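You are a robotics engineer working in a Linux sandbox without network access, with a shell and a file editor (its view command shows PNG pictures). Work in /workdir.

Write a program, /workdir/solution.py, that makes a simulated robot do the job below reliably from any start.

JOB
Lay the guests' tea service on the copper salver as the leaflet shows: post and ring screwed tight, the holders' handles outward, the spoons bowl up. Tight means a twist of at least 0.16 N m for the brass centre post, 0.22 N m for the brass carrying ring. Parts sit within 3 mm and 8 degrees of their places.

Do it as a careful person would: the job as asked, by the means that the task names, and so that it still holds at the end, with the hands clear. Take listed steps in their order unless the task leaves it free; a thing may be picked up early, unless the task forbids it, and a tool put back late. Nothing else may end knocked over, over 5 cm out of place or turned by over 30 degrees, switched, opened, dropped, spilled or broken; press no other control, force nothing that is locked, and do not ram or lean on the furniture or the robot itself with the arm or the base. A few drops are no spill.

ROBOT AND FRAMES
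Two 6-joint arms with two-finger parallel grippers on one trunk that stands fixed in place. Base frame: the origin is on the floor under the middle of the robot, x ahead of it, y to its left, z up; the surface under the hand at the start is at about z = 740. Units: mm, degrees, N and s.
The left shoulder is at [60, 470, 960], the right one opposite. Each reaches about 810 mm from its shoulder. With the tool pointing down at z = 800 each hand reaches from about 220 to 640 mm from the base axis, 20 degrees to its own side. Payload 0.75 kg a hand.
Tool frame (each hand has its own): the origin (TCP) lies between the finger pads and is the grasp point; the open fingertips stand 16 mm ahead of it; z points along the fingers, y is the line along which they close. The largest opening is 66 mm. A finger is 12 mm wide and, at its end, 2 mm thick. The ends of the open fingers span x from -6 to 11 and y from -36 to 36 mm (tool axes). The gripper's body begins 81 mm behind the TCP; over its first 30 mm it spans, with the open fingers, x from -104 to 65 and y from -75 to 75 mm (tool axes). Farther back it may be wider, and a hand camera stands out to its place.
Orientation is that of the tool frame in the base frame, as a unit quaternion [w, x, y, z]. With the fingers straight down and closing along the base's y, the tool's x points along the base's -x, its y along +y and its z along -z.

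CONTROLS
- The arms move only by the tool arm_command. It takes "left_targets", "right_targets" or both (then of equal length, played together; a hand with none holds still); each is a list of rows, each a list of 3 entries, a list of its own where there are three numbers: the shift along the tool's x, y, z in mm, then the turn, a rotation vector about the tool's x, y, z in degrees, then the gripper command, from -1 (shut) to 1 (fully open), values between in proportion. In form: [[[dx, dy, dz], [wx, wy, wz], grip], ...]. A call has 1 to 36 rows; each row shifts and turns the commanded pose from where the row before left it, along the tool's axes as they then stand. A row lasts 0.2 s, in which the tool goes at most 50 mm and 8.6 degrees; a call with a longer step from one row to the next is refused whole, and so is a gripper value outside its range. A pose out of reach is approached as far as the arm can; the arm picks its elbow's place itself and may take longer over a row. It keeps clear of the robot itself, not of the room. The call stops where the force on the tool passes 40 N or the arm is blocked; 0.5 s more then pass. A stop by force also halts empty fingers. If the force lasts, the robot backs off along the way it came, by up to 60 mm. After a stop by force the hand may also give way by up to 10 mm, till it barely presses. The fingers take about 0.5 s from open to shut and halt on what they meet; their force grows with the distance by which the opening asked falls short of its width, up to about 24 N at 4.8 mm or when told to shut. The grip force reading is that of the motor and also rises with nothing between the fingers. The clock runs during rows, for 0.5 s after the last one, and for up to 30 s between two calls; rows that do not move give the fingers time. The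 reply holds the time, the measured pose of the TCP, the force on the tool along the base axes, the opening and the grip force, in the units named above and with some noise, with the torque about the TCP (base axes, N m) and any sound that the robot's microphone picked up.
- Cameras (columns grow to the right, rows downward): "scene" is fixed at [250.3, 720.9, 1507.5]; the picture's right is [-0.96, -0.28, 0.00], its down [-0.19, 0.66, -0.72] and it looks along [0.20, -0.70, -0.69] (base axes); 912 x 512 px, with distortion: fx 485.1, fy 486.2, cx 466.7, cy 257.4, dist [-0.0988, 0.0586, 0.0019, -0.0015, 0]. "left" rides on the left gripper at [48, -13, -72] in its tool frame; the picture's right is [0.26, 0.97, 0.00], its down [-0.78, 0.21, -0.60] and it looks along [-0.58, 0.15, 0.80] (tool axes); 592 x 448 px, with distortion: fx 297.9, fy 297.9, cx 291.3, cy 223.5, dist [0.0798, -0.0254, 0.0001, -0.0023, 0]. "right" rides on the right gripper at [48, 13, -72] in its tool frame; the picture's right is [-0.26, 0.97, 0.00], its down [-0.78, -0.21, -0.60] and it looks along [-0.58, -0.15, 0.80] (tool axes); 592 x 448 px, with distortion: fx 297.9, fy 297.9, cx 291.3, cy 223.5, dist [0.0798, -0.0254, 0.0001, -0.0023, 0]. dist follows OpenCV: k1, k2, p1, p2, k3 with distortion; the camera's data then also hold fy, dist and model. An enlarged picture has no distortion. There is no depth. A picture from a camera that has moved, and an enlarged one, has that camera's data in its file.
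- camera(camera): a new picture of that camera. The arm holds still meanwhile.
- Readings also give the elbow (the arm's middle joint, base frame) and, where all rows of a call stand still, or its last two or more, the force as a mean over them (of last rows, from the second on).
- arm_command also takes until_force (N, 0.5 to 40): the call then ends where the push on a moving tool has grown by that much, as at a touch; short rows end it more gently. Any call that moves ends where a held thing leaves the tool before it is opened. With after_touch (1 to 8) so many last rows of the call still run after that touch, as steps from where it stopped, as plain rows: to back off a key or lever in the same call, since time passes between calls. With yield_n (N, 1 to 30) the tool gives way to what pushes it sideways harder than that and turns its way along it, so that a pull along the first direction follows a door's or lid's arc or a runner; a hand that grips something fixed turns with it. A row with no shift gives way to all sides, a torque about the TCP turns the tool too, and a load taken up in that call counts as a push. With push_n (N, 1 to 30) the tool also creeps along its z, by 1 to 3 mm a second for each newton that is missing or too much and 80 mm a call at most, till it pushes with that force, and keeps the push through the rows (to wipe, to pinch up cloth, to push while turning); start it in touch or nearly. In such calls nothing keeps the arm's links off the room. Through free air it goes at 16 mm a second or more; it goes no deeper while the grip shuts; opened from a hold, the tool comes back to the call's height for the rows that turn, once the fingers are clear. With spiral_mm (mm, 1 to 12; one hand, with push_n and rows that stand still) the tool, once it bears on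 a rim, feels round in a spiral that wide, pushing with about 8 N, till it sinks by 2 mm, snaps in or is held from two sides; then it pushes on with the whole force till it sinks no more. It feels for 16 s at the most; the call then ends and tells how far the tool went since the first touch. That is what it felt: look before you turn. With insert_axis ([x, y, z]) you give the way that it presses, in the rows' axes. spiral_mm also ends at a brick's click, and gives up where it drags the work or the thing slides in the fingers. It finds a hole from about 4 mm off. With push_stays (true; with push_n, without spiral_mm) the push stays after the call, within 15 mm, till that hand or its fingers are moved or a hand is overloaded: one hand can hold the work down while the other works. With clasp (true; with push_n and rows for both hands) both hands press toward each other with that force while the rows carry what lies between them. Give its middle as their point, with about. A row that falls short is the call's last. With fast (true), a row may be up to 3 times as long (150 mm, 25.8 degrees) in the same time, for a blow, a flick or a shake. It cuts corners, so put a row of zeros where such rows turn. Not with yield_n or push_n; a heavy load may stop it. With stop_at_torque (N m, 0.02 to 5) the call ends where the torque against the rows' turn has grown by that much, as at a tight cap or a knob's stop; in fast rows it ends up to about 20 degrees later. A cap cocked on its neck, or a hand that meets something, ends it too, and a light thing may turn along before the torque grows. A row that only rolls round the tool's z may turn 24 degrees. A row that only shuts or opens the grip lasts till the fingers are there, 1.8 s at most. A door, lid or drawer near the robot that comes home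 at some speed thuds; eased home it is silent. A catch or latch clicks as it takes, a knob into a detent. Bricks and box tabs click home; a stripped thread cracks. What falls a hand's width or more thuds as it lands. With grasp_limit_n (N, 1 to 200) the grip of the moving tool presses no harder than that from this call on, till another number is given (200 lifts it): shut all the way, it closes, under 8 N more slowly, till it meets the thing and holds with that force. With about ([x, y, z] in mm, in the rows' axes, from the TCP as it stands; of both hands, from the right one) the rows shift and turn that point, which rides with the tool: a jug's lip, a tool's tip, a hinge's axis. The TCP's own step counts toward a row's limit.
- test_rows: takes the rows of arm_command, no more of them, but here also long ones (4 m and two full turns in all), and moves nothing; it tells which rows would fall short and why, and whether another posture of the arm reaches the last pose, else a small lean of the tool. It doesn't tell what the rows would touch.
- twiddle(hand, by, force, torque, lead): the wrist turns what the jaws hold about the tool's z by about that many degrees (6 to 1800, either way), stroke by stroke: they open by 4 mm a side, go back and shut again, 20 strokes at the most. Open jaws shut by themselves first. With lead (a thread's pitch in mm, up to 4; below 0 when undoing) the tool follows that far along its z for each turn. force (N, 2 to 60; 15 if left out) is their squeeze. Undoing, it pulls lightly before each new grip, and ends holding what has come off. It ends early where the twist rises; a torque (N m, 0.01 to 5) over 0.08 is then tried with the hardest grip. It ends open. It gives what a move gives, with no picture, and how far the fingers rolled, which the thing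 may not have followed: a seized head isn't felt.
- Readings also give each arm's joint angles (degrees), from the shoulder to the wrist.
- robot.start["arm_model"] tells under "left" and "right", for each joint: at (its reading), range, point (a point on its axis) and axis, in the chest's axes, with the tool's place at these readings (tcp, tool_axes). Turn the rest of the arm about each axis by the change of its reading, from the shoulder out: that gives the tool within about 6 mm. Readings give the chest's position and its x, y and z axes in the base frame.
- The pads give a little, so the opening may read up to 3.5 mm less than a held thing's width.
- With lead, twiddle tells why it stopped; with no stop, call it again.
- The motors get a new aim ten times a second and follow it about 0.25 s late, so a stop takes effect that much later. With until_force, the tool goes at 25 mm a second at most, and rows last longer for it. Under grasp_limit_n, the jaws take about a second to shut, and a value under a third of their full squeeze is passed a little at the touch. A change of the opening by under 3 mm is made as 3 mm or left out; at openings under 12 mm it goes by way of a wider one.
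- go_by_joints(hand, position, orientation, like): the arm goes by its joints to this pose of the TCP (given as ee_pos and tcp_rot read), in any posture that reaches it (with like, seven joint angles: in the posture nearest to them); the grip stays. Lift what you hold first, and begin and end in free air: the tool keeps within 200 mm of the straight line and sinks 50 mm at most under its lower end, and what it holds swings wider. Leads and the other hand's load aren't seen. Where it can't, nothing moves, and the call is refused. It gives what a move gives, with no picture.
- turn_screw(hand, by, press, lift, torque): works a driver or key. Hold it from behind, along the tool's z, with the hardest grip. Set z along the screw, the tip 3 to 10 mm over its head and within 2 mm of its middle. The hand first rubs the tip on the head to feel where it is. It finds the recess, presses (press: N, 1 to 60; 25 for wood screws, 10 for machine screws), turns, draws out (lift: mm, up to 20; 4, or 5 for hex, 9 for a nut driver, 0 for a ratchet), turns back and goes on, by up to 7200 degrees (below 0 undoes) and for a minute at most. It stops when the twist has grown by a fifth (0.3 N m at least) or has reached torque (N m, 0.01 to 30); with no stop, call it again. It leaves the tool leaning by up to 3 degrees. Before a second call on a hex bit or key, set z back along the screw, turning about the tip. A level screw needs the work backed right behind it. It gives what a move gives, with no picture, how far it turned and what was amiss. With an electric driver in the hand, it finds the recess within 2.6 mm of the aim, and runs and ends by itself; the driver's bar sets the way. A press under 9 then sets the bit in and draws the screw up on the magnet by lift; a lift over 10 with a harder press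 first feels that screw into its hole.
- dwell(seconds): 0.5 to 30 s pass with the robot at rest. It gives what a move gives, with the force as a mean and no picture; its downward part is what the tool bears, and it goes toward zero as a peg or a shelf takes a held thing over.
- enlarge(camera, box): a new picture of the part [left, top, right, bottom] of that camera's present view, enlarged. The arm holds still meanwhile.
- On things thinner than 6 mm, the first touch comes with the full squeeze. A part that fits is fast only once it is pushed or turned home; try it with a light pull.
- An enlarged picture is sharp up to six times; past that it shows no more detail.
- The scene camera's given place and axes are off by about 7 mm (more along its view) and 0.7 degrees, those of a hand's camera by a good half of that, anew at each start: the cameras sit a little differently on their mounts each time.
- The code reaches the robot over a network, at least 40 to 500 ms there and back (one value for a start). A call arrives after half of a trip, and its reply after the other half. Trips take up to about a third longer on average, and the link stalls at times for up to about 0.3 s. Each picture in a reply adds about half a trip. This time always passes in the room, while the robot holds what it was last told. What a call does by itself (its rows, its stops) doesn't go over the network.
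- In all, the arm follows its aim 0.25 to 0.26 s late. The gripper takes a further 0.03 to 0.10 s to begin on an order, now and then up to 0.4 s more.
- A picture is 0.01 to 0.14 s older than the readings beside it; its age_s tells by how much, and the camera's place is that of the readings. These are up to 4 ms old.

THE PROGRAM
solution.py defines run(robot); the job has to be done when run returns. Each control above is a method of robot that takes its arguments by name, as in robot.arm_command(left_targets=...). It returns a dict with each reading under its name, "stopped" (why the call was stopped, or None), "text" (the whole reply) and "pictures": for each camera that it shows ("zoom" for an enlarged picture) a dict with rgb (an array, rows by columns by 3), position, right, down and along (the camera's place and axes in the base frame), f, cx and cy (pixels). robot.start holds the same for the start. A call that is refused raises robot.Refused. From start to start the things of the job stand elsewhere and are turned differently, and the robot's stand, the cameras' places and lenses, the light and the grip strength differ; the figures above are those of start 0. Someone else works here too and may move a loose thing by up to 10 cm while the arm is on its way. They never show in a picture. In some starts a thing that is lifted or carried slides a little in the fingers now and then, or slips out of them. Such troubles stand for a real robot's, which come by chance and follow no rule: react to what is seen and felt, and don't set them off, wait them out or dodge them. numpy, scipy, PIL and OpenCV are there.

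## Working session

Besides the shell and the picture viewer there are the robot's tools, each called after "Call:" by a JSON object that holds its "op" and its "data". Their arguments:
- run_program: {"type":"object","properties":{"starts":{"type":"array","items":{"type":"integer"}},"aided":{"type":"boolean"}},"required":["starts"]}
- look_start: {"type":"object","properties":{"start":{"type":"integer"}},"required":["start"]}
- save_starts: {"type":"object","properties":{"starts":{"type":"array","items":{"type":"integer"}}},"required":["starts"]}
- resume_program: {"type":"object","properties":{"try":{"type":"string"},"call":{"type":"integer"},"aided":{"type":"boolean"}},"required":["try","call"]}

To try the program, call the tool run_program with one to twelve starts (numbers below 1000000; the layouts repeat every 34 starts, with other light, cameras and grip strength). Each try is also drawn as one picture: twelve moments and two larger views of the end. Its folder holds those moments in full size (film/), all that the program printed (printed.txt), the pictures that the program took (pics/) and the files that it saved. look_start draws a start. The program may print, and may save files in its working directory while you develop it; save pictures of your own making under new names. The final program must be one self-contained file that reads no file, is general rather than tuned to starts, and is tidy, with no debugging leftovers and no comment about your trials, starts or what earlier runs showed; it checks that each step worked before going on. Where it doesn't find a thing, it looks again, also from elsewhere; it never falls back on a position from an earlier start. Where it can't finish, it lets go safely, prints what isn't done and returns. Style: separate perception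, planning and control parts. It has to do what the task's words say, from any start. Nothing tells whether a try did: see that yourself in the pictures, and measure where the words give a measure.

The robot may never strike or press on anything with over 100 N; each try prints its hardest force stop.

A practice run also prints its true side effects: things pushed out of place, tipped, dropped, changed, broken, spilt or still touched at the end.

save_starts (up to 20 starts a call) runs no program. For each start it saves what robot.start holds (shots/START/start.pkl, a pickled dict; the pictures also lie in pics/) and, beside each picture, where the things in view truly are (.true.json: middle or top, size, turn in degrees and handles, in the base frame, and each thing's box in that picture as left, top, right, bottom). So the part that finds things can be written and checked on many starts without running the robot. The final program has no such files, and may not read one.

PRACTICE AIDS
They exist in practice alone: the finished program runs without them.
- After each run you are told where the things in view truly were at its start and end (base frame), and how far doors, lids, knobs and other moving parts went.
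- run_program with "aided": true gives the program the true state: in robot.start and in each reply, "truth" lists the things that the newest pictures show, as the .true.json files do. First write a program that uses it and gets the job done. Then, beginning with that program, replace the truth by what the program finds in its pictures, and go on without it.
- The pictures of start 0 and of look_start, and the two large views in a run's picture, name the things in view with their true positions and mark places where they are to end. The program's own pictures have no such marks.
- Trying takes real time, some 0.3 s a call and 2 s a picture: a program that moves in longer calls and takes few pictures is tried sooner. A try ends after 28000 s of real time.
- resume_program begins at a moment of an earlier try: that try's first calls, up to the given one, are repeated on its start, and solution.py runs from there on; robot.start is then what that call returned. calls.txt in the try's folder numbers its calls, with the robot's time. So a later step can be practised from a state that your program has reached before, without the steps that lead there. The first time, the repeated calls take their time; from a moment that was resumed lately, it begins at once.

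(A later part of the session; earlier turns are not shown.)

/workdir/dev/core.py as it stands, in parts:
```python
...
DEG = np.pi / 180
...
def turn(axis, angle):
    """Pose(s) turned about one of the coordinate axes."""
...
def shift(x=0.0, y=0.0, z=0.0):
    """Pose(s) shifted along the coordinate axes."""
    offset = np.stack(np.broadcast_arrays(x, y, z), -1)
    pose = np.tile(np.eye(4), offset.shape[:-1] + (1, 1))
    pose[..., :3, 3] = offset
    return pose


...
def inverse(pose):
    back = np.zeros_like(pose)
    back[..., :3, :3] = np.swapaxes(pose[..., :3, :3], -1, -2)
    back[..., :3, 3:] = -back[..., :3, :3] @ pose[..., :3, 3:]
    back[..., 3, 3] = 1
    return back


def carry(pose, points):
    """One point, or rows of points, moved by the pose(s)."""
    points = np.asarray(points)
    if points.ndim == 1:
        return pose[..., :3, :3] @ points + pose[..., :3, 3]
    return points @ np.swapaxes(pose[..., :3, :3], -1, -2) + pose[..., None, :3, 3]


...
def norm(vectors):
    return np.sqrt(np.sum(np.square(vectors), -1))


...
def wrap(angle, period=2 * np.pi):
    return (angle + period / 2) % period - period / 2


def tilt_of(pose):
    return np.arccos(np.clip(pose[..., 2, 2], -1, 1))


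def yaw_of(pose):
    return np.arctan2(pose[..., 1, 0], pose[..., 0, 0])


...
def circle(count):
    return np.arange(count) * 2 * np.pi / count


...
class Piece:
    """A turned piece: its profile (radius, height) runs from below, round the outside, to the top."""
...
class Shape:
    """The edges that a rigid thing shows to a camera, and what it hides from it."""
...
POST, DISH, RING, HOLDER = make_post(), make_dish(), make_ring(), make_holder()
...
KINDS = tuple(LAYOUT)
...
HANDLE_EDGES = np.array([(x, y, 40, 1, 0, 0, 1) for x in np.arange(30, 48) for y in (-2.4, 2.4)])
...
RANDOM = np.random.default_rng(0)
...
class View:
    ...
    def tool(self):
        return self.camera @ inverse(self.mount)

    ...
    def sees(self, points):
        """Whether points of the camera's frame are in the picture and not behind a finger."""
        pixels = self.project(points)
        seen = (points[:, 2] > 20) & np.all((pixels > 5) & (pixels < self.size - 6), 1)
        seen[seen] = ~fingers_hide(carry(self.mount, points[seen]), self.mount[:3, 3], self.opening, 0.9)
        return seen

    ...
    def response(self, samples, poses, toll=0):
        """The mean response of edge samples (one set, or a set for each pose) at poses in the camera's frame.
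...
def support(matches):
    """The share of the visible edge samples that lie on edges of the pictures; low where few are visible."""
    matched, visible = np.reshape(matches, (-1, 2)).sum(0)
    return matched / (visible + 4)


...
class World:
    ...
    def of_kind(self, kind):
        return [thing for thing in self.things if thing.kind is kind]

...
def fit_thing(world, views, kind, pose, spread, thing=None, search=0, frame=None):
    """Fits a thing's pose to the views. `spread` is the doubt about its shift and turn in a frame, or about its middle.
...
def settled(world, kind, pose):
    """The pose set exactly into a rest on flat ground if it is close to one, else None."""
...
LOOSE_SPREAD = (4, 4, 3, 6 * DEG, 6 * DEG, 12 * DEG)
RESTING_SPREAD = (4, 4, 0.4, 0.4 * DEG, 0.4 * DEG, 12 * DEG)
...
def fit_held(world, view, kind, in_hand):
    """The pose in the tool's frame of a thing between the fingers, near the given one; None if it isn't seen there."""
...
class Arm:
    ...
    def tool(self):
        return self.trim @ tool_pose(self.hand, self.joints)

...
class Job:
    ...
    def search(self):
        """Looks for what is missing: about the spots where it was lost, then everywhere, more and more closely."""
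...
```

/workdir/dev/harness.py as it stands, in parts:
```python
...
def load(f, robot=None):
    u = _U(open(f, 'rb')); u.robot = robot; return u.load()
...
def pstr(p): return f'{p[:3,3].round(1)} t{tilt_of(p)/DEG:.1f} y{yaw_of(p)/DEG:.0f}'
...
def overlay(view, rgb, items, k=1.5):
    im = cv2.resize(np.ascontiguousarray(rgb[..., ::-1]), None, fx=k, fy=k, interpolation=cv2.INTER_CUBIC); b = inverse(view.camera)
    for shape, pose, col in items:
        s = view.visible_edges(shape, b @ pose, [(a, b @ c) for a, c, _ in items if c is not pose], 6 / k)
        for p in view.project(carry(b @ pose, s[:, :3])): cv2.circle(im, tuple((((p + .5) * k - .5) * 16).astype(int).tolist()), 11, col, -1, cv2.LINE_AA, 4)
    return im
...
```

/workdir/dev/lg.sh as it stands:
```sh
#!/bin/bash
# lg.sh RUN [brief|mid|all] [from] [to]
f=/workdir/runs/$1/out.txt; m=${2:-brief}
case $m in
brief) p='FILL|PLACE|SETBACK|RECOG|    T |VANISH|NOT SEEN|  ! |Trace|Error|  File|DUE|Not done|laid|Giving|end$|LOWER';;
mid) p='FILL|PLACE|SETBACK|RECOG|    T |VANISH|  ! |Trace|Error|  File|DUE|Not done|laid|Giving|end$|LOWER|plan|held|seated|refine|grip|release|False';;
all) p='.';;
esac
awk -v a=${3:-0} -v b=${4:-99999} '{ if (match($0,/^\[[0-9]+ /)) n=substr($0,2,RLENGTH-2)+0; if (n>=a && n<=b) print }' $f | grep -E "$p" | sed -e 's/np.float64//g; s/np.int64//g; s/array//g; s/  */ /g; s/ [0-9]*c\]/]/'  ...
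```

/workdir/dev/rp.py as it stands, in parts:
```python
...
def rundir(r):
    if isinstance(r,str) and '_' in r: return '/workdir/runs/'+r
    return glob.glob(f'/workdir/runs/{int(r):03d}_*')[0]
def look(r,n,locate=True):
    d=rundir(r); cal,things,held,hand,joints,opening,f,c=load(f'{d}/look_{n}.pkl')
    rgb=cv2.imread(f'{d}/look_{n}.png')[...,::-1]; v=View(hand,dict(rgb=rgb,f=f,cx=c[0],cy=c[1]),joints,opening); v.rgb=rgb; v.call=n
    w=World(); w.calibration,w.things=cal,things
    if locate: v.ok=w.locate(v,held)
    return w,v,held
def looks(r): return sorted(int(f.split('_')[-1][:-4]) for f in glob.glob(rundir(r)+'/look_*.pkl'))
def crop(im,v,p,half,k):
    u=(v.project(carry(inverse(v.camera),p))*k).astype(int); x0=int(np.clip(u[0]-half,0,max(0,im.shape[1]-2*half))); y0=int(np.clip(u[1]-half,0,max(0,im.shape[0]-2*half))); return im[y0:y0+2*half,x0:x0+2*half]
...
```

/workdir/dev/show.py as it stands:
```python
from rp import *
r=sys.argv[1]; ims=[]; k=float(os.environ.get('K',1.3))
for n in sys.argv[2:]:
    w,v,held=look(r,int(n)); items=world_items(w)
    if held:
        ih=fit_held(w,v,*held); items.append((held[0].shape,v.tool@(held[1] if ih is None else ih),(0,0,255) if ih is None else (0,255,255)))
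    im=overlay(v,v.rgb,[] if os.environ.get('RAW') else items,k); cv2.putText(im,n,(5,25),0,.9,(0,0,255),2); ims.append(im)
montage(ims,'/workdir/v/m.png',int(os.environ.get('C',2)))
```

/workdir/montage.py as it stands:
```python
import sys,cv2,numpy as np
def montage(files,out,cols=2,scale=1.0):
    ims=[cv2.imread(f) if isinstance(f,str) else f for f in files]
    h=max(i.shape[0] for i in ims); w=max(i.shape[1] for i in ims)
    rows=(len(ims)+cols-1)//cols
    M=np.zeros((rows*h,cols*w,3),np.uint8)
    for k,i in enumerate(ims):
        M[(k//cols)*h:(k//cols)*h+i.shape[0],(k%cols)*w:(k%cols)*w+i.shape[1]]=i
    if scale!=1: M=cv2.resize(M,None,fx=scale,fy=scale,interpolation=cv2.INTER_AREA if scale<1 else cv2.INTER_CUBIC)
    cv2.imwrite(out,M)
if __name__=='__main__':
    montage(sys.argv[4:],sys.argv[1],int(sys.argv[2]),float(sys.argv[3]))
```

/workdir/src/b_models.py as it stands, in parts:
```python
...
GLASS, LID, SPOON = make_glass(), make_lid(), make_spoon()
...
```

View /workdir/v/m.png

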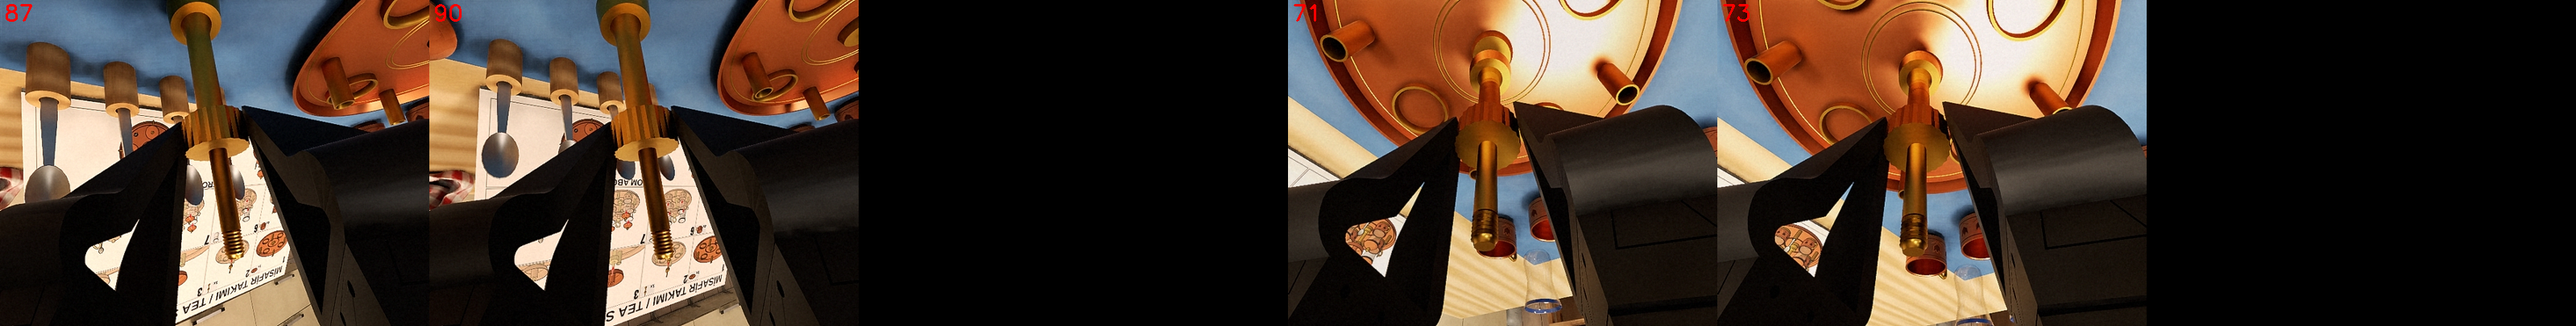

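```bash
cd /workdir; sed -n '/^class Calibration/,/^class World/p' src/c_perception.py; sed -n '/^class Site/,/^def make_salver/p' src/b_models.py | head -90; sed -n '/^def line/,/^class /p' src/b_models.py | head -30
```

```text
class Calibration:
    """A Kalman filter over both arms' joint offsets, give and camera mounts, and the places of mat and salver."""

    ARM = {"left": 0, "right": 16}
    ARM_SPREAD = np.r_[np.array([1.5, 1, 1.5, 3, 1.5, 3.5]) * DEG, np.array([0.15, 0.3, 0.7, 0.7]) * DEG,
                       4, 4, 4, np.full(3, 0.5 * DEG)]
    VIEW_SPREAD = np.r_[0.7, 0.7, 0.7, np.full(3, 0.13 * DEG)]      # what is left unexplained in a single view
    RIDER_WEIGHT = 0.4          # of the edges of a thing on the salver, whose place there is less sure

    def __init__(self):
        self.state = np.r_[np.zeros(32), 460, 120, 0, 0, 0, 0]
        self.covariance = np.diag(np.r_[self.ARM_SPREAD, self.ARM_SPREAD, 70, 80, 3 * DEG, 0.5, 0.5, 0.3 * DEG] ** 2)

    def joint_errors(self, hand, joints, state=None):
        """By how much the true joint angles exceed the readings."""
        own = (self.state if state is None else state)[..., self.ARM[hand]:]
        errors = own[..., :6] + 0 * joints
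        errors[..., 1:5] += own[..., 6:10] * weight_torques(hand, joints)[..., 1:5]
        return errors

    def mount(self, hand, state=None):
        return CAMERA_MOUNT[hand] @ to_pose((self.state if state is None else state)[..., self.ARM[hand]:][..., 10:16])

    def mat(self, state=None):
        state = self.state if state is None else state
        return shift(state[..., 32], state[..., 33], MAT_Z) @ turn(Z, state[..., 34])

    def salver(self, state=None):
        state = self.state if state is None else state
        return self.mat(state) @ shift(state[..., 35], state[..., 36]) @ turn(Z, state[..., 37])

    def camera(self, view, state):
        tool = tool_pose(view.hand, view.joints + self.joint_errors(view.hand, view.joints, state))
        return tool @ self.mount(view.hand, state) @ to_pose(state[..., 38:])

    def loosened(self, distance):
        """The covariance once the salver may have been pushed by about that distance."""
        return self.covariance + np.diag(np.r_[np.zeros(35), distance, distance, min(distance / 150, 9 * DEG)] ** 2)

    def loosen_salver(self, distance):
        self.covariance = self.loosened(distance)

    def fit_mount(self, view):
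        """Finds where the camera sits on the hand, from the outline of the open, empty fingers."""
        outline = thinned(fingers_shape(view.opening).rims[:, [0, 1, 2, 3, 4, 5, 13]], 130)

        def poses_of(state):
            return [inverse(self.mount(view.hand, state))]

        start, = explore(lambda states: view.response(outline, poses_of(states)[0]), self.state,
                         1.2 * np.linalg.cholesky(self.covariance), 4000, 1)
        state, information, matches = fit(lambda poses: [(view, outline)], poses_of, start, self.state,
                                          np.linalg.inv(self.covariance), (3, 2, 1, 1))
        view.maps = None
        if support(matches) > 0.6:
            self.state, self.covariance = state, np.linalg.inv(information)
        return support(matches) > 0.6

    def locate(self, view, things, held=None):
        """Finds the view's camera from the mat, the salver and what sits on it, and learns from it.

        Returns whether they were seen. If the salver is a poor fit, it is also looked for farther off.
        """
        view.mount, view.camera = self.mount(view.hand), self.camera(view, np.r_[self.state, np.zeros(6)])

        def poses_of(state):
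            back = inverse(self.camera(view, state))
            return [back @ self.salver(state), back @ self.mat(state)]

        def edges_at(poses):
            bodies = [(SALVER, poses[0])] + [(thing.kind.shape, poses[0] @ inverse(self.salver()) @ thing.pose)
                                             for thing in things if thing.place is not None]
            riding = len(bodies)
            bodies += [(thing.kind.shape, poses[1] @ inverse(self.mat()) @ thing.pose) for thing in things if thing.place is None]
            bodies += [(held[0].shape, inverse(view.mount) @ held[1])] if held else []
            samples = [carry_samples(inverse(poses[0]) @ pose, view.visible_edges(shape, pose, bodies[:i] + bodies[i + 1:], 7),
                                     self.RIDER_WEIGHT if i else 1) for i, (shape, pose) in enumerate(bodies[:riding])]
            return [(view, np.vstack(samples)), (view, view.visible_edges(MAT, poses[1], bodies, 7))]

        state, information, matches = self.fit_view(view, poses_of, edges_at, 0)
        view.salver_due = matches[0, 1]
        for pushed in (8, 25, 55):
            if view.salver_due > 60 and support(matches[0]) < 0.5:
                other = self.fit_view(view, poses_of, edges_at, pushed)
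                if support(other[2][0]) > max(support(matches[0]) + 0.08, 0.48) and other[2][0, 0] > 12 * pushed ** 0.5:
                    state, information, matches = other
        if support(matches) < 0.42 or matches[:, 0].sum() < 10 or matches[0, 1] > 60 and support(matches[0]) < 0.4:
            return False
        self.state, self.covariance = state[:38], np.linalg.inv(information)[:38, :38]
        view.mount, view.camera = self.mount(view.hand), self.camera(view, state)
        return True

    def fit_view(self, view, poses_of, edges_at, pushed):
        """Fits the state to a view, with a search first where the doubt calls for one. Returns what `fit` does."""
        mean = np.r_[self.state, np.zeros(6)]
        covariance = np.diag(np.r_[np.zeros(38), self.VIEW_SPREAD ** 2])
        covariance[:38, :38] = self.loosened(pushed)
        spread, expected = np.linalg.cholesky(covariance), [samples for _, samples in edges_at(poses_of(mean))]
        salver_doubt, doubt = (norm(view.project(carry(guesses @ inverse(pose), 200 * UP)).std(0)) for guesses, pose
                               in zip(poses_of(mean + RANDOM.normal(size=(60, 44)) @ spread.T), poses_of(mean)))
        widest, starts, spreads = max(doubt, salver_doubt * (len(expected[0]) > 20)), [mean], (3, 1.7, 1)
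        if widest > 4.5:
            outlines = [thinned(samples if len(samples) > 20 and doubt < 25 else shape.edges(inverse(pose)[:3, 3], 4), 70)
                        for samples, shape, pose in zip(expected, (SALVER, MAT), poses_of(mean))]
            starts += list(explore(lambda states: sum(map(view.response, outlines, poses_of(states))), mean, 1.2 * spread,
                                   int(np.clip(10 * widest ** 2, 2000, 40000)), 2))
            spreads = (4, 3, 2, 1.4, 1)
        state, information, matches = max((fit(edges_at, poses_of, start, mean, np.linalg.inv(covariance), spreads)
                                           for start in starts), key=lambda result: result[2][:, 0].sum() * support(result[2]))
        matches[:, 0] *= doubt < 6 or matches[:, 0].sum() > 100
        return state, information, matches


class Thing:
    """A part that has been found. `place` numbers where on the salver it sits, once it does."""

    def __init__(self, kind, pose):
        self.kind, self.pose, self.place, self.tight = kind, pose, None, False

    @property
    def middle(self):
        return carry(self.pose, self.kind.shape.centre)


class World:
class Site:
    """A place to pinch a thing: the point between the pads, the width, and the ways that the fingers may close.

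    `headings` are the directions of the closing line about the thing's axis. `depth` tells how far the fingertips pass
    the point, and `aside` where it lies along the tool's x. `hold` is the cost of an insecure grip, and `swivel` that of
    each radian the tool leans. The grip may come out wider by `slack`, as on a curved wall, and the open fingers have
    `spare` more room than the width.
    """

    def __init__(self, point, width, headings=(0.0,), depth=11.0, hold=0.0, swivel=0.5, aside=3.0, slack=0.0, spare=16.0):
        self.point, self.width, self.headings, self.depth = np.array(point, float), width, headings, depth
        self.hold, self.swivel, self.aside, self.slack = hold, swivel, aside, slack
        self.opening = min(width + spare, FULL_OPENING)


class Kind:
    """A kind of part. `rests` are its leans when it lies loose, and `period` the turn that maps it onto itself."""

    def __init__(self, name, count, pieces, sites, rests, period=0.0, lines=(), bulk=None):
        self.name, self.count, self.sites, self.rests, self.period = name, count, sites, rests, period
        self.shape = Shape(pieces, lines)
        self.skin, self.fine_skin = (np.vstack([piece.skin(step) for piece in bulk or pieces]) for step in (4.5, 1.8))
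        hull = ConvexHull(self.skin)
        self.hull, self.faces = self.skin[hull.vertices], hull.equations[::4]
        self.height = self.skin[:, 2].max()
        self.templates = {}


def make_mat():
    (x0, y0), (x1, y1) = MAT_EXTENT
    corners, lines = np.array([(x0, y0, 0), (x1, y0, 0), (x1, y1, 0), (x0, y1, 0), (x0, y0, 0)]), []
    for a, b in zip(corners, corners[1:]):
        out, down = unit(np.cross(b - a, UP)), (TABLE_Z - MAT_Z) * UP
        lines += [line(a, b, (UP, out), False), line(a + down, b + down, (-UP, out), False)]
    return Shape([Piece([(0, 0), (11, 0), (11, 32), (4.6, 32), (4.6, 2)], place) for place in STANDS], lines)


def make_salver():
def line(start, end, faces=(UP, UP), sharp=True, spacing=EDGE_SPACING):
    """Samples of a straight edge, in the form of Piece.rims."""
    start, end = np.array(start, float), np.array(end, float)
    points = np.linspace(start, end, max(2, int(norm(end - start) / spacing)))
    return np.column_stack([points, np.tile([*unit(end - start), *faces[0], *faces[1], sharp, 1], (len(points), 1))])


class Shape:
```

```bash
cd /workdir; cat > dev/t20.py <<'EOF'
from rp import *
r=sys.argv[1]; kind={k.name:k for k in KINDS}[sys.argv[2]]; ims=[]; k=3
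for n in sys.argv[3:]:
    w,v,held=look(r,int(n)); t=min(w.of_kind(kind),key=lambda t:norm(t.middle-v.tool[:3,3]))
    p0=t.pose; pf,mf=fit_thing(w,[v],kind,p0,LOOSE_SPREAD,t,300)
    rest=shift(z=752-p0[2,3])@p0; pr,mr=fit_thing(w,[v],kind,settled(w,kind,rest),RESTING_SPREAD,t,300)
    print(n,pstr(p0),'free',pstr(pf),round(support(mf),2),'rest',pstr(pr),round(support(mr),2))
    for p in (pf,pr):
        ims.append(crop(overlay(v,v.rgb,[(kind.shape,p,(0,255,0))],k),v,t.middle,190,k))
montage(ims,'/workdir/v/m.png',4)
EOF
cd dev; python3 t20.py 027_start0 ring 444 452 472 517
```

```text
444 [358.9 -16.1 751.1] t1.8 y-148 free [358.6 -15.8 749.7] t0.7 y-148 0.75 rest [358.8 -16.2 751.6] t0.1 y-148 0.64
452 [357.9 -17.7 746.6] t1.4 y-148 free [357.9 -17.4 747.5] t1.8 y-148 0.76 rest [359.2 -16.4 751.9] t0.2 y-147 0.67
472 [359.3 -73.4 749.4] t0.2 y-90 free [359.8 -73.2 746.6] t0.9 y-88 0.8 rest [359.4 -71.1 751.8] t0.4 y-87 0.71
517 [359.2 -15.4 752. ] t0.2 y3 free [360.7 -15.2 749.2] t1.6 y3 0.7 rest [359.2 -15.4 751.9] t0.1 y3 0.63
```

View /workdir/v/m.png

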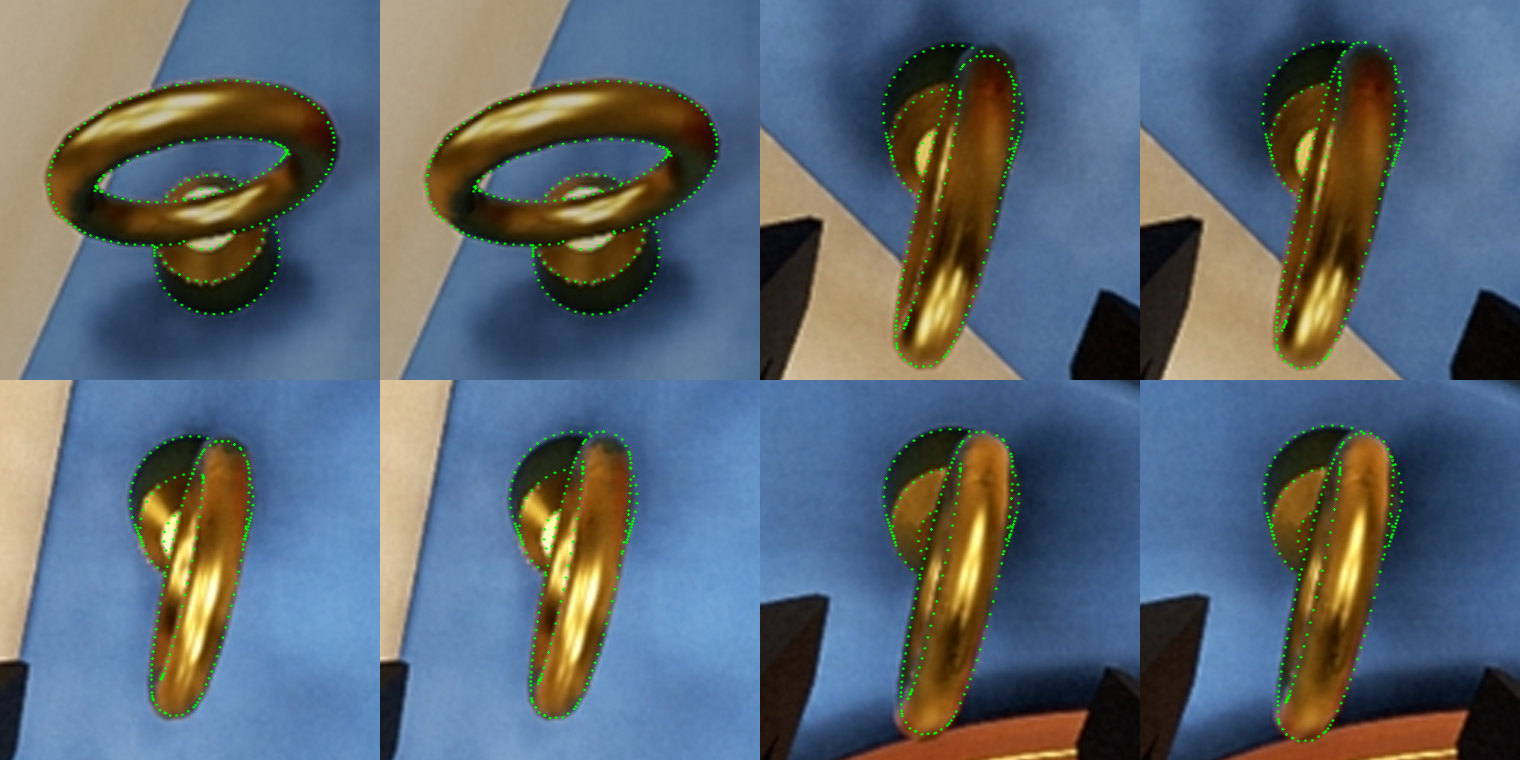

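```bash
cd /workdir; cat > dev/t21.py <<'EOF'
from rp import *
import re
data=[]
for r in ('027_start0','027_start7','027_start2'):
    for l in open(rundir(r)+'/out.txt'):
        m=re.match(r'\[(\d+) .*refine ring \[.*?\] t(\S+) .*sup (\S+) \[\[([^\[]*)\]\]$',l.replace('np.float64','').strip())
        if m and float(m[3])>.6 and int(m[1])>60 and int(m[1]) in looks(r):
            w,v,held=look(r,int(m[1])); t=w.of_kind(RING)[0]
            p=t.pose
            if tilt_of(p)<20*DEG: p=settled(w,RING,shift(z=752-p[2,3])@p)
            else: p=settled(w,RING,p)
            if p is None: continue
            p,mm=fit_thing(w,[v],RING,p,RESTING_SPREAD,t,300); data.append((w,v,t,p))
print(len(data)); data=data[::max(1,len(data)//16)]
def mk(q):
    R,r,zc,rb,rt,hb,r2,h2=q; angle = np.arange(14) * np.pi / 6
    hoop = Piece(np.column_stack([R + r * np.cos(angle), r * np.sin(angle)]), shift(z=zc) @ turn(X, np.pi / 2), crease=np.pi)
    class K: shape=Shape([Piece([(4, 2), (5.2, 0), (rb, 0), (rt, hb), (r2, h2), (0, h2)]), hoop],())
    return K
def sc(q):
    K=mk(q); return np.mean([support(fit_thing(w,[v],K,p,RESTING_SPREAD if tilt_of(p)<.5 else (4,4,.7,.03,.03,.2),t)[1]) for w,v,t,p in data])
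q=np.array([16.8,3.3,33,11,9,12,5,16.]); best=sc(q); print(best)
for step in (.3,.15):
  for _ in range(2):
    for i in range(8):
        for s in (-1,1):
            q2=q.copy(); q2[i]+=s*step*(2 if i in(2,5,7) else 1); b=sc(q2)
            if b>best+.002: q,best=q2,b; break
    print(q,best,flush=True)
EOF
cd dev; timeout 550 python3 t21.py
```

```text
38
0.7144519641435013
[16.8  3.3 33.  10.7  8.7 12.   5.  16. ] 0.7401556018474824
[16.8  3.3 33.  10.7  8.7 12.   5.  16. ] 0.7401556018474824
[16.8   3.3  33.   10.55  8.7  12.    5.   16.  ] 0.7426313204914043
[16.8   3.3  33.   10.55  8.7  12.    5.   16.  ] 0.7426313204914043
```

```bash
cd /workdir; cat > dev/t22.py <<'EOF'
from rp import *
r=sys.argv[1]; ims=[]; k=5
for n in sys.argv[2:]:
    w,v,held=look(r,int(n)); ih=fit_held(w,v,*held); p=v.tool@ih
    print(n,ih[:3,3].round(1),pstr(p))
    ims.append(crop(overlay(v,v.rgb,[],k),v,carry(p,[0,0,8.]),150,k))
    ims.append(crop(overlay(v,v.rgb,[(SPOON.shape,p,(0,255,0))],k),v,carry(p,[0,0,8.]),150,k))
montage(ims,'/workdir/v/m.png',6)
EOF
cd dev; python3 t22.py 027_start2 1338 1342 1344 1352 1356 1358 1366 1372 1374; sed -n '/^class Shape/,/^def pinch/p' ../src/b_models.py | head -60
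```

```text
1338 [42.8  1.1 85.6] [536.3 -18.4 809. ] t9.5 y105
1342 [38.   3.2 87.8] [448.2 178.7 808.9] t3.9 y33
1344 [37.4  3.4 88. ] [448.8 185.9 808.3] t0.4 y30
1352 [37.   2.8 88.3] [450.7 184.6 807.3] t0.7 y31
1356 [41.   2.8 86.7] [451.8 188.9 808.8] t2.5 y68
1358 [37.5  3.4 88.4] [449.2 181.5 808.7] t2.2 y74
1366 [39.4  3.5 90.8] [452.1 184.6 803.9] t1.7 y82
1372 [46.5  3.3 91.6] [449.  186.5 805.8] t1.1 y115
1374 [45.2  3.8 89.9] [453.9 185.8 810.1] t0.8 y124
class Shape:
    """The edges that a rigid thing shows to a camera, and what it hides from it."""

    def __init__(self, pieces=(), lines=()):
        self.pieces = list(pieces)
        self.rims = np.vstack([rows for piece in self.pieces for rows in piece.rims()] + list(lines))
        self.places = np.array([piece.place for piece in self.pieces]).reshape(-1, 4, 4)
        self.backs = np.linalg.inv(self.places)
        flanks = [np.insert(piece.flanks(), 0, i, 1) for i, piece in enumerate(self.pieces)]
        self.flanks = np.vstack(flanks + [np.zeros((0, 7))])
        self.cones = np.array([(i, *(start - 0.15 * normal), *step) for i, piece in enumerate(self.pieces) if piece.solid
                               for start, step, normal in zip(piece.profile, piece.steps, piece.normals)]).reshape(-1, 5)
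        self.centre = (self.rims[:, :3].min(0) + self.rims[:, :3].max(0)) / 2
        self.radius = norm(self.rims[:, :3] - self.centre).max() + 1

    def edges(self, eye, spacing):
        """The edge samples that are seen from the eye, about `spacing` apart: points, tangents, clarity."""
        rims, flanks = (rows[(np.arange(len(rows)) * 0.618034) % 1 < EDGE_SPACING / spacing]
                        for rows in (self.rims, self.flanks))
        first, second = (np.sum(rims[:, i:i + 3] * (eye - rims[:, :3]), 1) > 0 for i in (6, 9))
        rims = rims[(first != second) | (first & (rims[:, 12] > 0))]
        index = flanks[:, 0].astype(int)
        radius, height, widening, rise, side, clarity = flanks[:, 1:].T
        local = carry(self.backs, eye)[index]
        cosine = (radius + widening / rise * (local[:, 2] - height)) / (norm(local[:, :2]) + 1e-9)
        angle = np.arctan2(local[:, 1], local[:, 0]) + side * np.arccos(np.clip(cosine, -1, 1))
        points, tangents = (np.einsum("nij,nj->ni", self.places[index, :3, :3],
                                      np.column_stack([r * np.cos(angle), r * np.sin(angle), z]))
                            for r, z in ((radius, height), (widening, rise)))
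        outline = np.column_stack([points + self.places[index, :3, 3], tangents, clarity])[np.abs(cosine) < 1]
        samples = np.vstack([rims[:, [0, 1, 2, 3, 4, 5, 13]], outline])
        return samples[~self.hides(samples[:, :3], eye)]

    def hides(self, points, eye):
        """Whether the thing stands between the eye and each of the points."""
        rays = points - eye
        nearest = np.clip(rays @ (self.centre - eye) / np.sum(rays ** 2, 1), 0, 1)
        hidden = norm(eye + nearest[:, None] * rays - self.centre) < self.radius
        if not hidden.any():
            return hidden
        index = self.cones[:, 0].astype(int)
        radius, height, widening, rise = self.cones[:, 1:].T
        rise = np.where(np.abs(rise) < 1e-3, 1e-3, rise)
        ex, ey, ez = carry(self.backs, eye)[index].T
        dx, dy, dz = (rays[hidden] @ self.backs[index, axis, :3].T for axis in (X, Y, Z))
        at_eye, growth = radius + widening / rise * (ez - height), widening / rise * dz
        a, b = dx * dx + dy * dy - growth ** 2 + 1e-12, dx * ex + dy * ey - at_eye * growth
        square = b * b - a * (ex * ex + ey * ey - at_eye ** 2)
        root, end, hit = np.sqrt(np.maximum(square, 0)), 1 - 0.8 / norm(rays[hidden])[:, None], False
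        for along in ((-b - root) / a, (-b + root) / a):
            level = (ez + along * dz - height) / rise
            hit = hit | ((square > 0) & (level >= 0) & (level <= 1) & (along > 0) & (along < end)).any(1)
        hidden[hidden] = hit
        return hidden


class Blocks:
    """A body made of convex blocks, each given by its corners."""

    def __init__(self, blocks):
```

View /workdir/v/m.png

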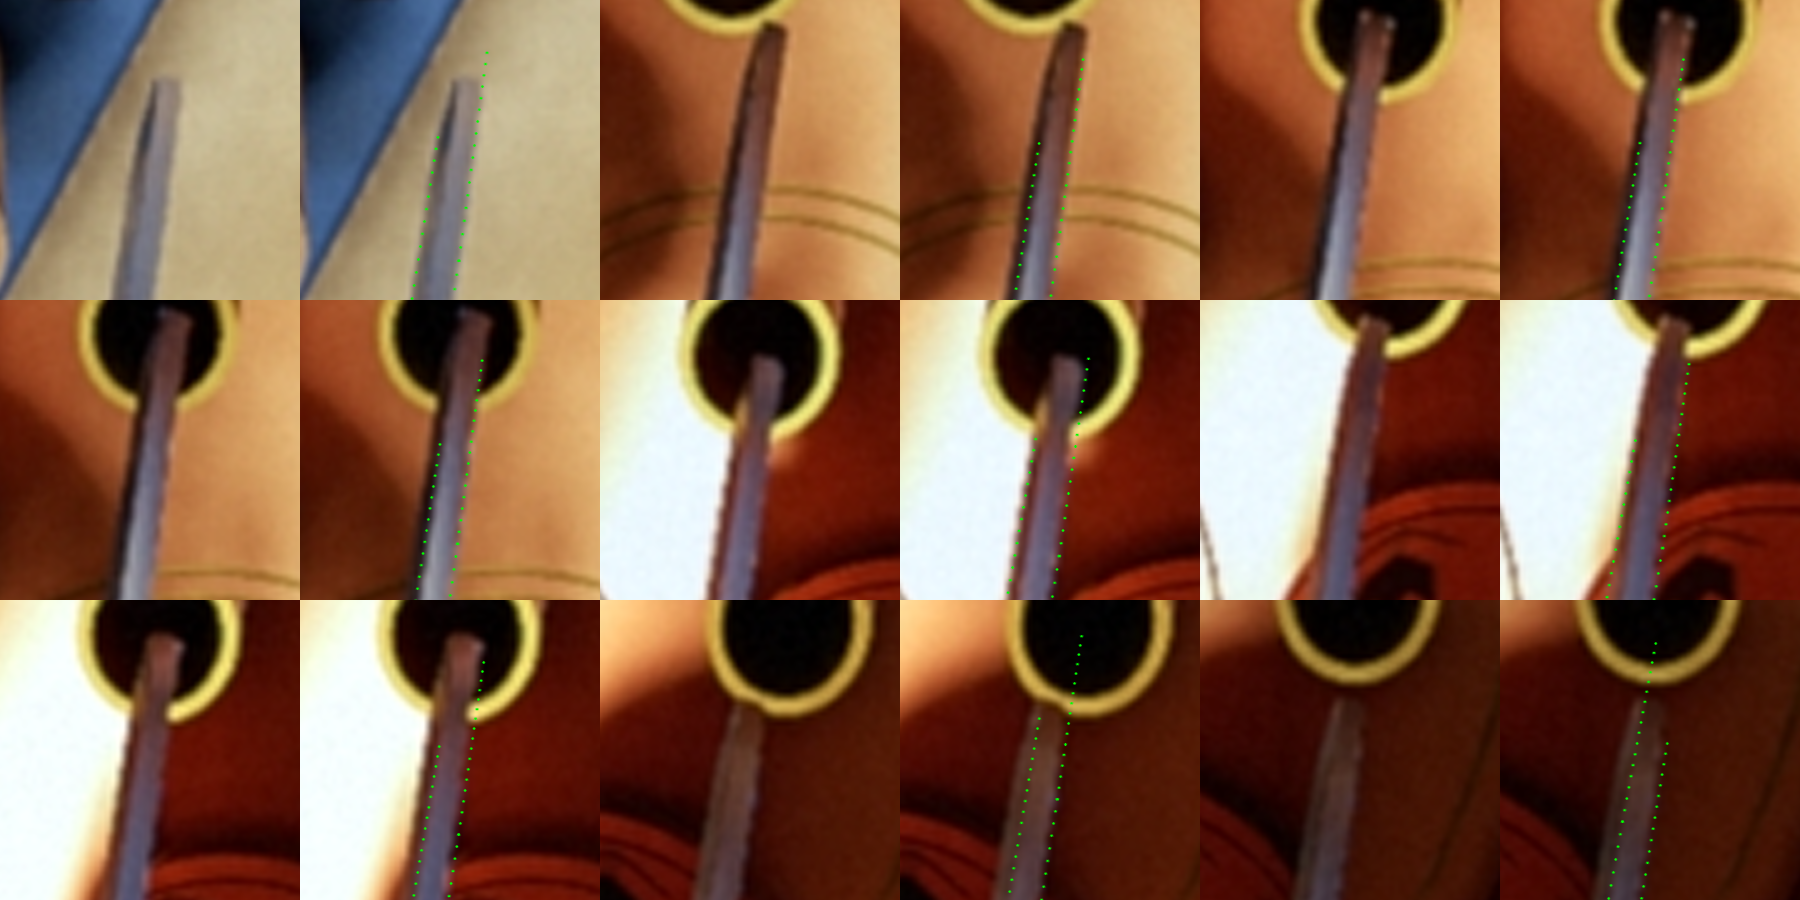

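```bash
cd /workdir; for x in "2 203 209" "2 266 273" "2 778 787" "23 362 370"; do set -- $x; echo "-- $x"; W=150 dev/lg.sh 027_start$1 all $2 $3 | grep -v "locate\|settle\|Setback\|SETBACK" | tail -6; sed -n "$(($3-3)),$(($3-1))p" runs/027_start$1/calls.txt | tr '\n' ';'; echo; done; grep -h "held " runs/027_start2/out.txt | grep -v spoon | python3 -c "
import sys,re,numpy as np
for l in sys.stdin:
    m=re.search(r'change \[(.*?)\]',l)
    if m:
        c=np.array(m[1].split(),float)
        if np.abs(c[:3]).max()>2.5 or np.abs(c[3:]).max()>5: print(l[:130].strip())
"; W=150 dev/lg.sh 027_start2 mid 1510 1584 | cut -c1-140 | tail -12
```

```text
-- 2 203 209
[204 340s] slide 22.0 err [-0.37 0.05 0.09] [ 0.01 -0.22 0.37] F [1.0, -3.9, -1.5]
[205 341s] grip 0 gap 16.5 33.5
[206 342s] slide 70.0 err [-0.09 1.04 -2.11] [-0.06 -0.25 0.04] F [1.4, -3.5, -2.2]
[207 342s] held dish change [-0. 0. -0.3 0. 0.5 -0. ] foot [ 3.6 0. 33.4] [250.1 -79.4 761.4] t0.3 y161 sup 0.85 [[311.0, 362.0]] gap 16.5
[207 342s] release (0, '[384.2 114.4 844. ] t0.0 y-0', ([-0. , -0.01, -1. ]))
[208 345s] ! arm_command stopped in row 5 (left hand): the held thing left the tool; the commanded pose is now the measured one ['stopped in row 5 (le
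206 341.7 s arm_command;207 341.8 s enlarge;208 344.6 s arm_command;
-- 2 266 273
[271 455s] grip 0 gap 5.9 32.6
[272 456s] ! arm_command stopped in row 3 (right hand): the held thing left the tool; the commanded pose is now the measured one ['stopped in row 3 (r
270 453.9 s arm_command;271 454.9 s arm_command;272 456.2 s arm_command;
-- 2 778 787
[782 1164s] grip 0 gap 53.5 33.2
[783 1165s] slide 70.0 err [-1.62 1.47 0.68] [ 0.2 -0.24 0.06] F [-1.7, 2.5, -1.7]
[784 1165s] held holder change [-0.2 0.3 -0.3 -0.7 -0.2 0. ] foot [13. -0.4 39.5] [287.7 -75.2 764.9] t1.1 y-1 sup 0.64 [[317.0, 493.0]] gap 53.2
[784 1165s] release (0, '[464.8 117.1 756. ] t0.0 y-0', ([-0.23, -0.25, -0.94]))
[786 1169s] ! arm_command stopped in row 6 (left hand): the held thing left the tool; the commanded pose is now the measured one ['stopped in row 6 (l
784 1164.8 s enlarge;785 1167.0 s arm_command;786 1169.3 s arm_command;
-- 23 362 370
[369 721s] ! arm_command stopped in row 1 (left hand): the held thing left the tool; the commanded pose is now the measured one ['stops so far: 1, the
367 717.2 s arm_command;368 718.8 s arm_command;369 721.1 s arm_command;
[607 920s 70c]   held holder change [ 0.4  1.1  1.4  1.3 -2.5  6.3] foot [ -4.6 -27.6  46.8] [346.7 309.1 760.7] t1.9 y83 sup 0.77
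[1553 2342s] release (None, '[450.5 184.4 756. ] t0.0 y135', ([ 0.09, -0.34, -0.93]))
[1564 2356s] LOWER short 26.0
[1566 2358s] held spoon change [ 1.3 -0.1 -0.3 -1.3 1.2 0.3] foot [50.9 6. 91.8] [455.3 183.6 806.8] t1.6 y136 sup 0.71 [[109.0, 148.0]] gap
[1566 2358s] release (None, '[450.5 184.3 756. ] t0.0 y135', ([ 0.08, -0.37, -0.93]))
[1575 2370s] LOWER short -2.4
[1577 2372s] grip 31.8 gap 31.6 0.0
[1579 2375s] grip 40 gap 39.7 0.1
[1579 2375s] FILL spoon 0
[1579 2375s] plan ('spoon', '[450.1 186.6 753.5] t1.3 y135', 'left', (2.5), None)
[1579 2375s] grip ((84), 'w', (4.8), ([451.51, 188.91, 856.55]), ([-0.02, 0.01, -1. ]))
[1583 2386s] seated spoon [450.1 185. 753.4] t6.4 y-5 moved [-0. -1.5 -0.1] sup 0.39 [[29.0, 70.0]]
[1583 2386s] SETBACK the spoon isn't where it was
```

```bash
cd /workdir; grep -n "EDGE_SPACING =" src/*.py; cat > dev/t23.py <<'EOF'
from rp import *
import re
for r in sys.argv[1:]:
    for l in open(rundir(r)+'/out.txt'):
        m=re.match(r'\[(\d+) .*(seated|refine) holder .* sup \S+ \[\[([^\[]*)\]\]$',l.replace('np.float64','').strip())
        if m and int(m[1]) in looks(r) and (m[2]=='seated' or RANDOM.random()<.25):
            w,v,held=look(r,int(m[1])); t=min(w.of_kind(HOLDER),key=lambda t:norm(t.middle-carry(v.tool,[0,0,50.])))
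            p,mm=fit_thing(w,[v],HOLDER,t.pose,(2,2,3,3*DEG,3*DEG,6*DEG),t,300)
            sp=wrap(circle(120)); ps=inverse(v.camera)@p@turn(Z,sp); rs=v.response(HANDLE_EDGES,ps); near=np.abs(sp)<20*DEG
            vis=v.sees(carry(ps[0],HANDLE_EDGES[:,:3])).mean()
            print(r[-2:],m[1],m[2],'yaw %.0f fit %.0f vis %.1f near %.2f at %.0f far %.2f at %.0f'%(yaw_of(t.pose)/DEG,yaw_of(p)/DEG,vis,rs[near].max(),sp[near][rs[near].argmax()]/DEG,rs[~near].max(),sp[~near][rs[~near].argmax()]/DEG))
EOF
cd dev; python3 t23.py 027_start2 027_start7
```

```text
src/b_models.py:11:EDGE_SPACING = 1.5
t2 552 seated yaw -91 fit -90 vis 1.0 near 0.57 at 0 far 0.26 at -153
t2 556 refine yaw 91 fit 91 vis 1.0 near 0.58 at 0 far 0.06 at -45
t2 587 seated yaw -1 fit -1 vis 1.0 near 0.45 at 0 far 0.14 at 114
t2 693 refine yaw 25 fit 25 vis 1.0 near 0.49 at 3 far -0.00 at -57
t2 823 seated yaw 180 fit 180 vis 1.0 near 0.50 at 0 far 0.12 at 105
t2 831 refine yaw -3 fit -2 vis 0.6 near 0.22 at 0 far 0.35 at -114
t2 839 refine yaw -3 fit -2 vis 1.0 near 0.52 at 0 far 0.19 at -108
t2 861 seated yaw 89 fit 90 vis 1.0 near 0.50 at 0 far 0.03 at 114
t2 919 refine yaw -7 fit -7 vis 1.0 near 0.51 at 0 far 0.58 at 162
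t2 923 refine yaw 154 fit 156 vis 1.0 near 0.58 at -6 far 0.50 at -132
t2 960 refine yaw -41 fit -41 vis 0.0 near 0.02 at -6 far 0.00 at 21
t2 994 seated yaw -1 fit -1 vis 0.0 near 0.00 at 0 far 0.14 at 135
t2 1022 seated yaw -1 fit 1 vis 1.0 near 0.48 at 0 far 0.23 at 150
t2 1057 seated yaw -0 fit -6 vis 1.0 near 0.55 at 6 far 0.22 at -108
t7 494 refine yaw 90 fit 90 vis 1.0 near 0.53 at 0 far 0.09 at -69
t7 516 seated yaw -0 fit -1 vis 1.0 near 0.38 at 0 far 0.25 at 123
t7 608 refine yaw -0 fit 6 vis 1.0 near 0.52 at -6 far -0.08 at -51
t7 653 refine yaw -1 fit -2 vis 1.0 near 0.52 at -3 far 0.13 at -168
t7 740 refine yaw 179 fit 179 vis 1.0 near 0.51 at -3 far -0.03 at -30
t7 787 refine yaw -2 fit -2 vis 1.0 near 0.50 at -6 far 0.16 at -21
```

```bash
cd /workdir; python3 - <<'EOF'
import json,glob
f=sorted(glob.glob('shots/2/pics/*scene*.true.json'))[0]
d=json.load(open(f))
for t in (d if isinstance(d,list) else d.get('things',d)):
    if 'spoon' in str(t) or 'salver' in str(t): print(t)
EOF
ls runs/027_start2 | grep -v "look_\|state_"; sed -n '/^def make_salver/,/^def make_post/p' src/b_models.py; K=1.0 C=3 python3 dev/show.py 027_start2 1553 1566 1583; python3 montage.py v/m.png 1 1 v/m.png $(ls runs/027_start2/film/* | tail -1)
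```

```text
{'name': 'copper service salver', 'centre': [385.0, 120.0, 774.0], 'size': [252.0, 252.0, 44.0], 'yaw': -90.0, 'tilt': 0, 'foot_top_z': [752.0, 796.0], 'box': [382, 208, 527, 303]}
{'name': 'guest spoon', 'centre': [527.0, -15.0, 804.0], 'size': [19.0, 5.0, 105.0], 'yaw': -90.0, 'tilt': 4, 'foot_top_z': [752.0, 857.0], 'box': [564, 210, 573, 246]}
{'name': 'guest spoon', 'centre': [527.0, -57.0, 804.0], 'size': [19.0, 5.0, 105.0], 'yaw': -90.0, 'tilt': 4, 'foot_top_z': [752.0, 857.0], 'box': [583, 220, 593, 257]}
{'name': 'guest spoon', 'centre': [527.0, -99.0, 804.0], 'size': [19.0, 5.0, 105.0], 'yaw': -90.0, 'tilt': 4, 'foot_top_z': [752.0, 857.0], 'box': [604, 231, 614, 267]}
calls.txt
film
film.png
out.txt
pics
printed.txt
solution.py
def make_salver():
    pieces = [Piece([(0, 0), (119, 0), (126, 14), (122.8, 14), (118, 4), (0, 4)]),
              Piece([(17, 4), (16, 4), (14, 12), (3.9, 12), (3.9, 21), (3, 22), (0, 22)])]
    pieces += [Piece([(25, 0), (24, 0), (24, 7), (21.8, 7), (21, 0)], seat) for seat in SEATS]
    return Shape(pieces + [Piece([(8.4, 0), (7.4, 0), (7.4, 40), (6.1, 40), (5.2, 20)], tube) for tube in TUBES])


def make_holder():
    body = [(0, 0), (20, 0), (20, 9.2), (28, 9.2), (28, 42)]
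    bends = [(28, 16.8), (43.8, 18.4), (48.3, 22.7), (48.3, 35.8), (43.8, 40.2), (28, 39.1)]
    handle = [rod(a, b, 2.4) for a, b in zip(bends, bends[1:])]
    walls = [Site([26.7 * np.cos(a), 26.7 * np.sin(a), 37], 2.6, [a, a + np.pi], 6, 1.5, 1.0, slack=3.0, spare=13)
             for a in np.outer([1, -1], [90, 120, 135, 145, 150, 155, 160]).ravel() * DEG]
    return Kind("holder", 4, [Piece(body + [(26.4, 42), (25.5, 40.7), (25.5, 13), (0, 13)])] + handle,
                [Site((0, 0, 31), 56, circle(24)), Site((0, 0, 36), 56, circle(24), 6, 0.4)] + walls, (0, 90, 180), 2 * np.pi,
                bulk=[Piece(body + [(25.4, 42)])] + handle)


def make_glass():
    body = [(0, 0), (17.6, 0), (22.4, 6), (24.5, 17), (20.8, 45.5), (21.2, 55.5), (24.7, 71.6), (28.6, 86)]
    band = Piece([(27.1, 81.6), (27.5, 81.5), (28.6, 86), (28.2, 86.1), (27.1, 81.6), (27.5, 81.5)], crease=np.pi)
    return Kind("glass", 4, [Piece(body, solid=False, clarity=0.35, crease=np.pi), band],
                [Site((0, 0, 82), 57, depth=12, swivel=1.5), Site((0, 0, 50), 41.5, depth=9, hold=0.7, swivel=0.2)],
                (0, 86, 180), bulk=[Piece(body + [(27, 86)])])


def make_lid():
    profile = [(0, 0), (24, 0), (24, 5.8), (29, 5.8), (29, 7.3), (22.3, 14.2), (13, 18.7), (3.5, 21), (6.5, 25), (6.5, 33),
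               (2.5, 37), (0, 37)]
    sites = [Site((0, 0, 29), 13, depth=6), Site((0, 0, 6.6), 58, depth=4, hold=1.5)]
    return Kind("lid", 4, [Piece(profile, crease=33 * DEG)], sites, (0, 131))


def make_post():
```

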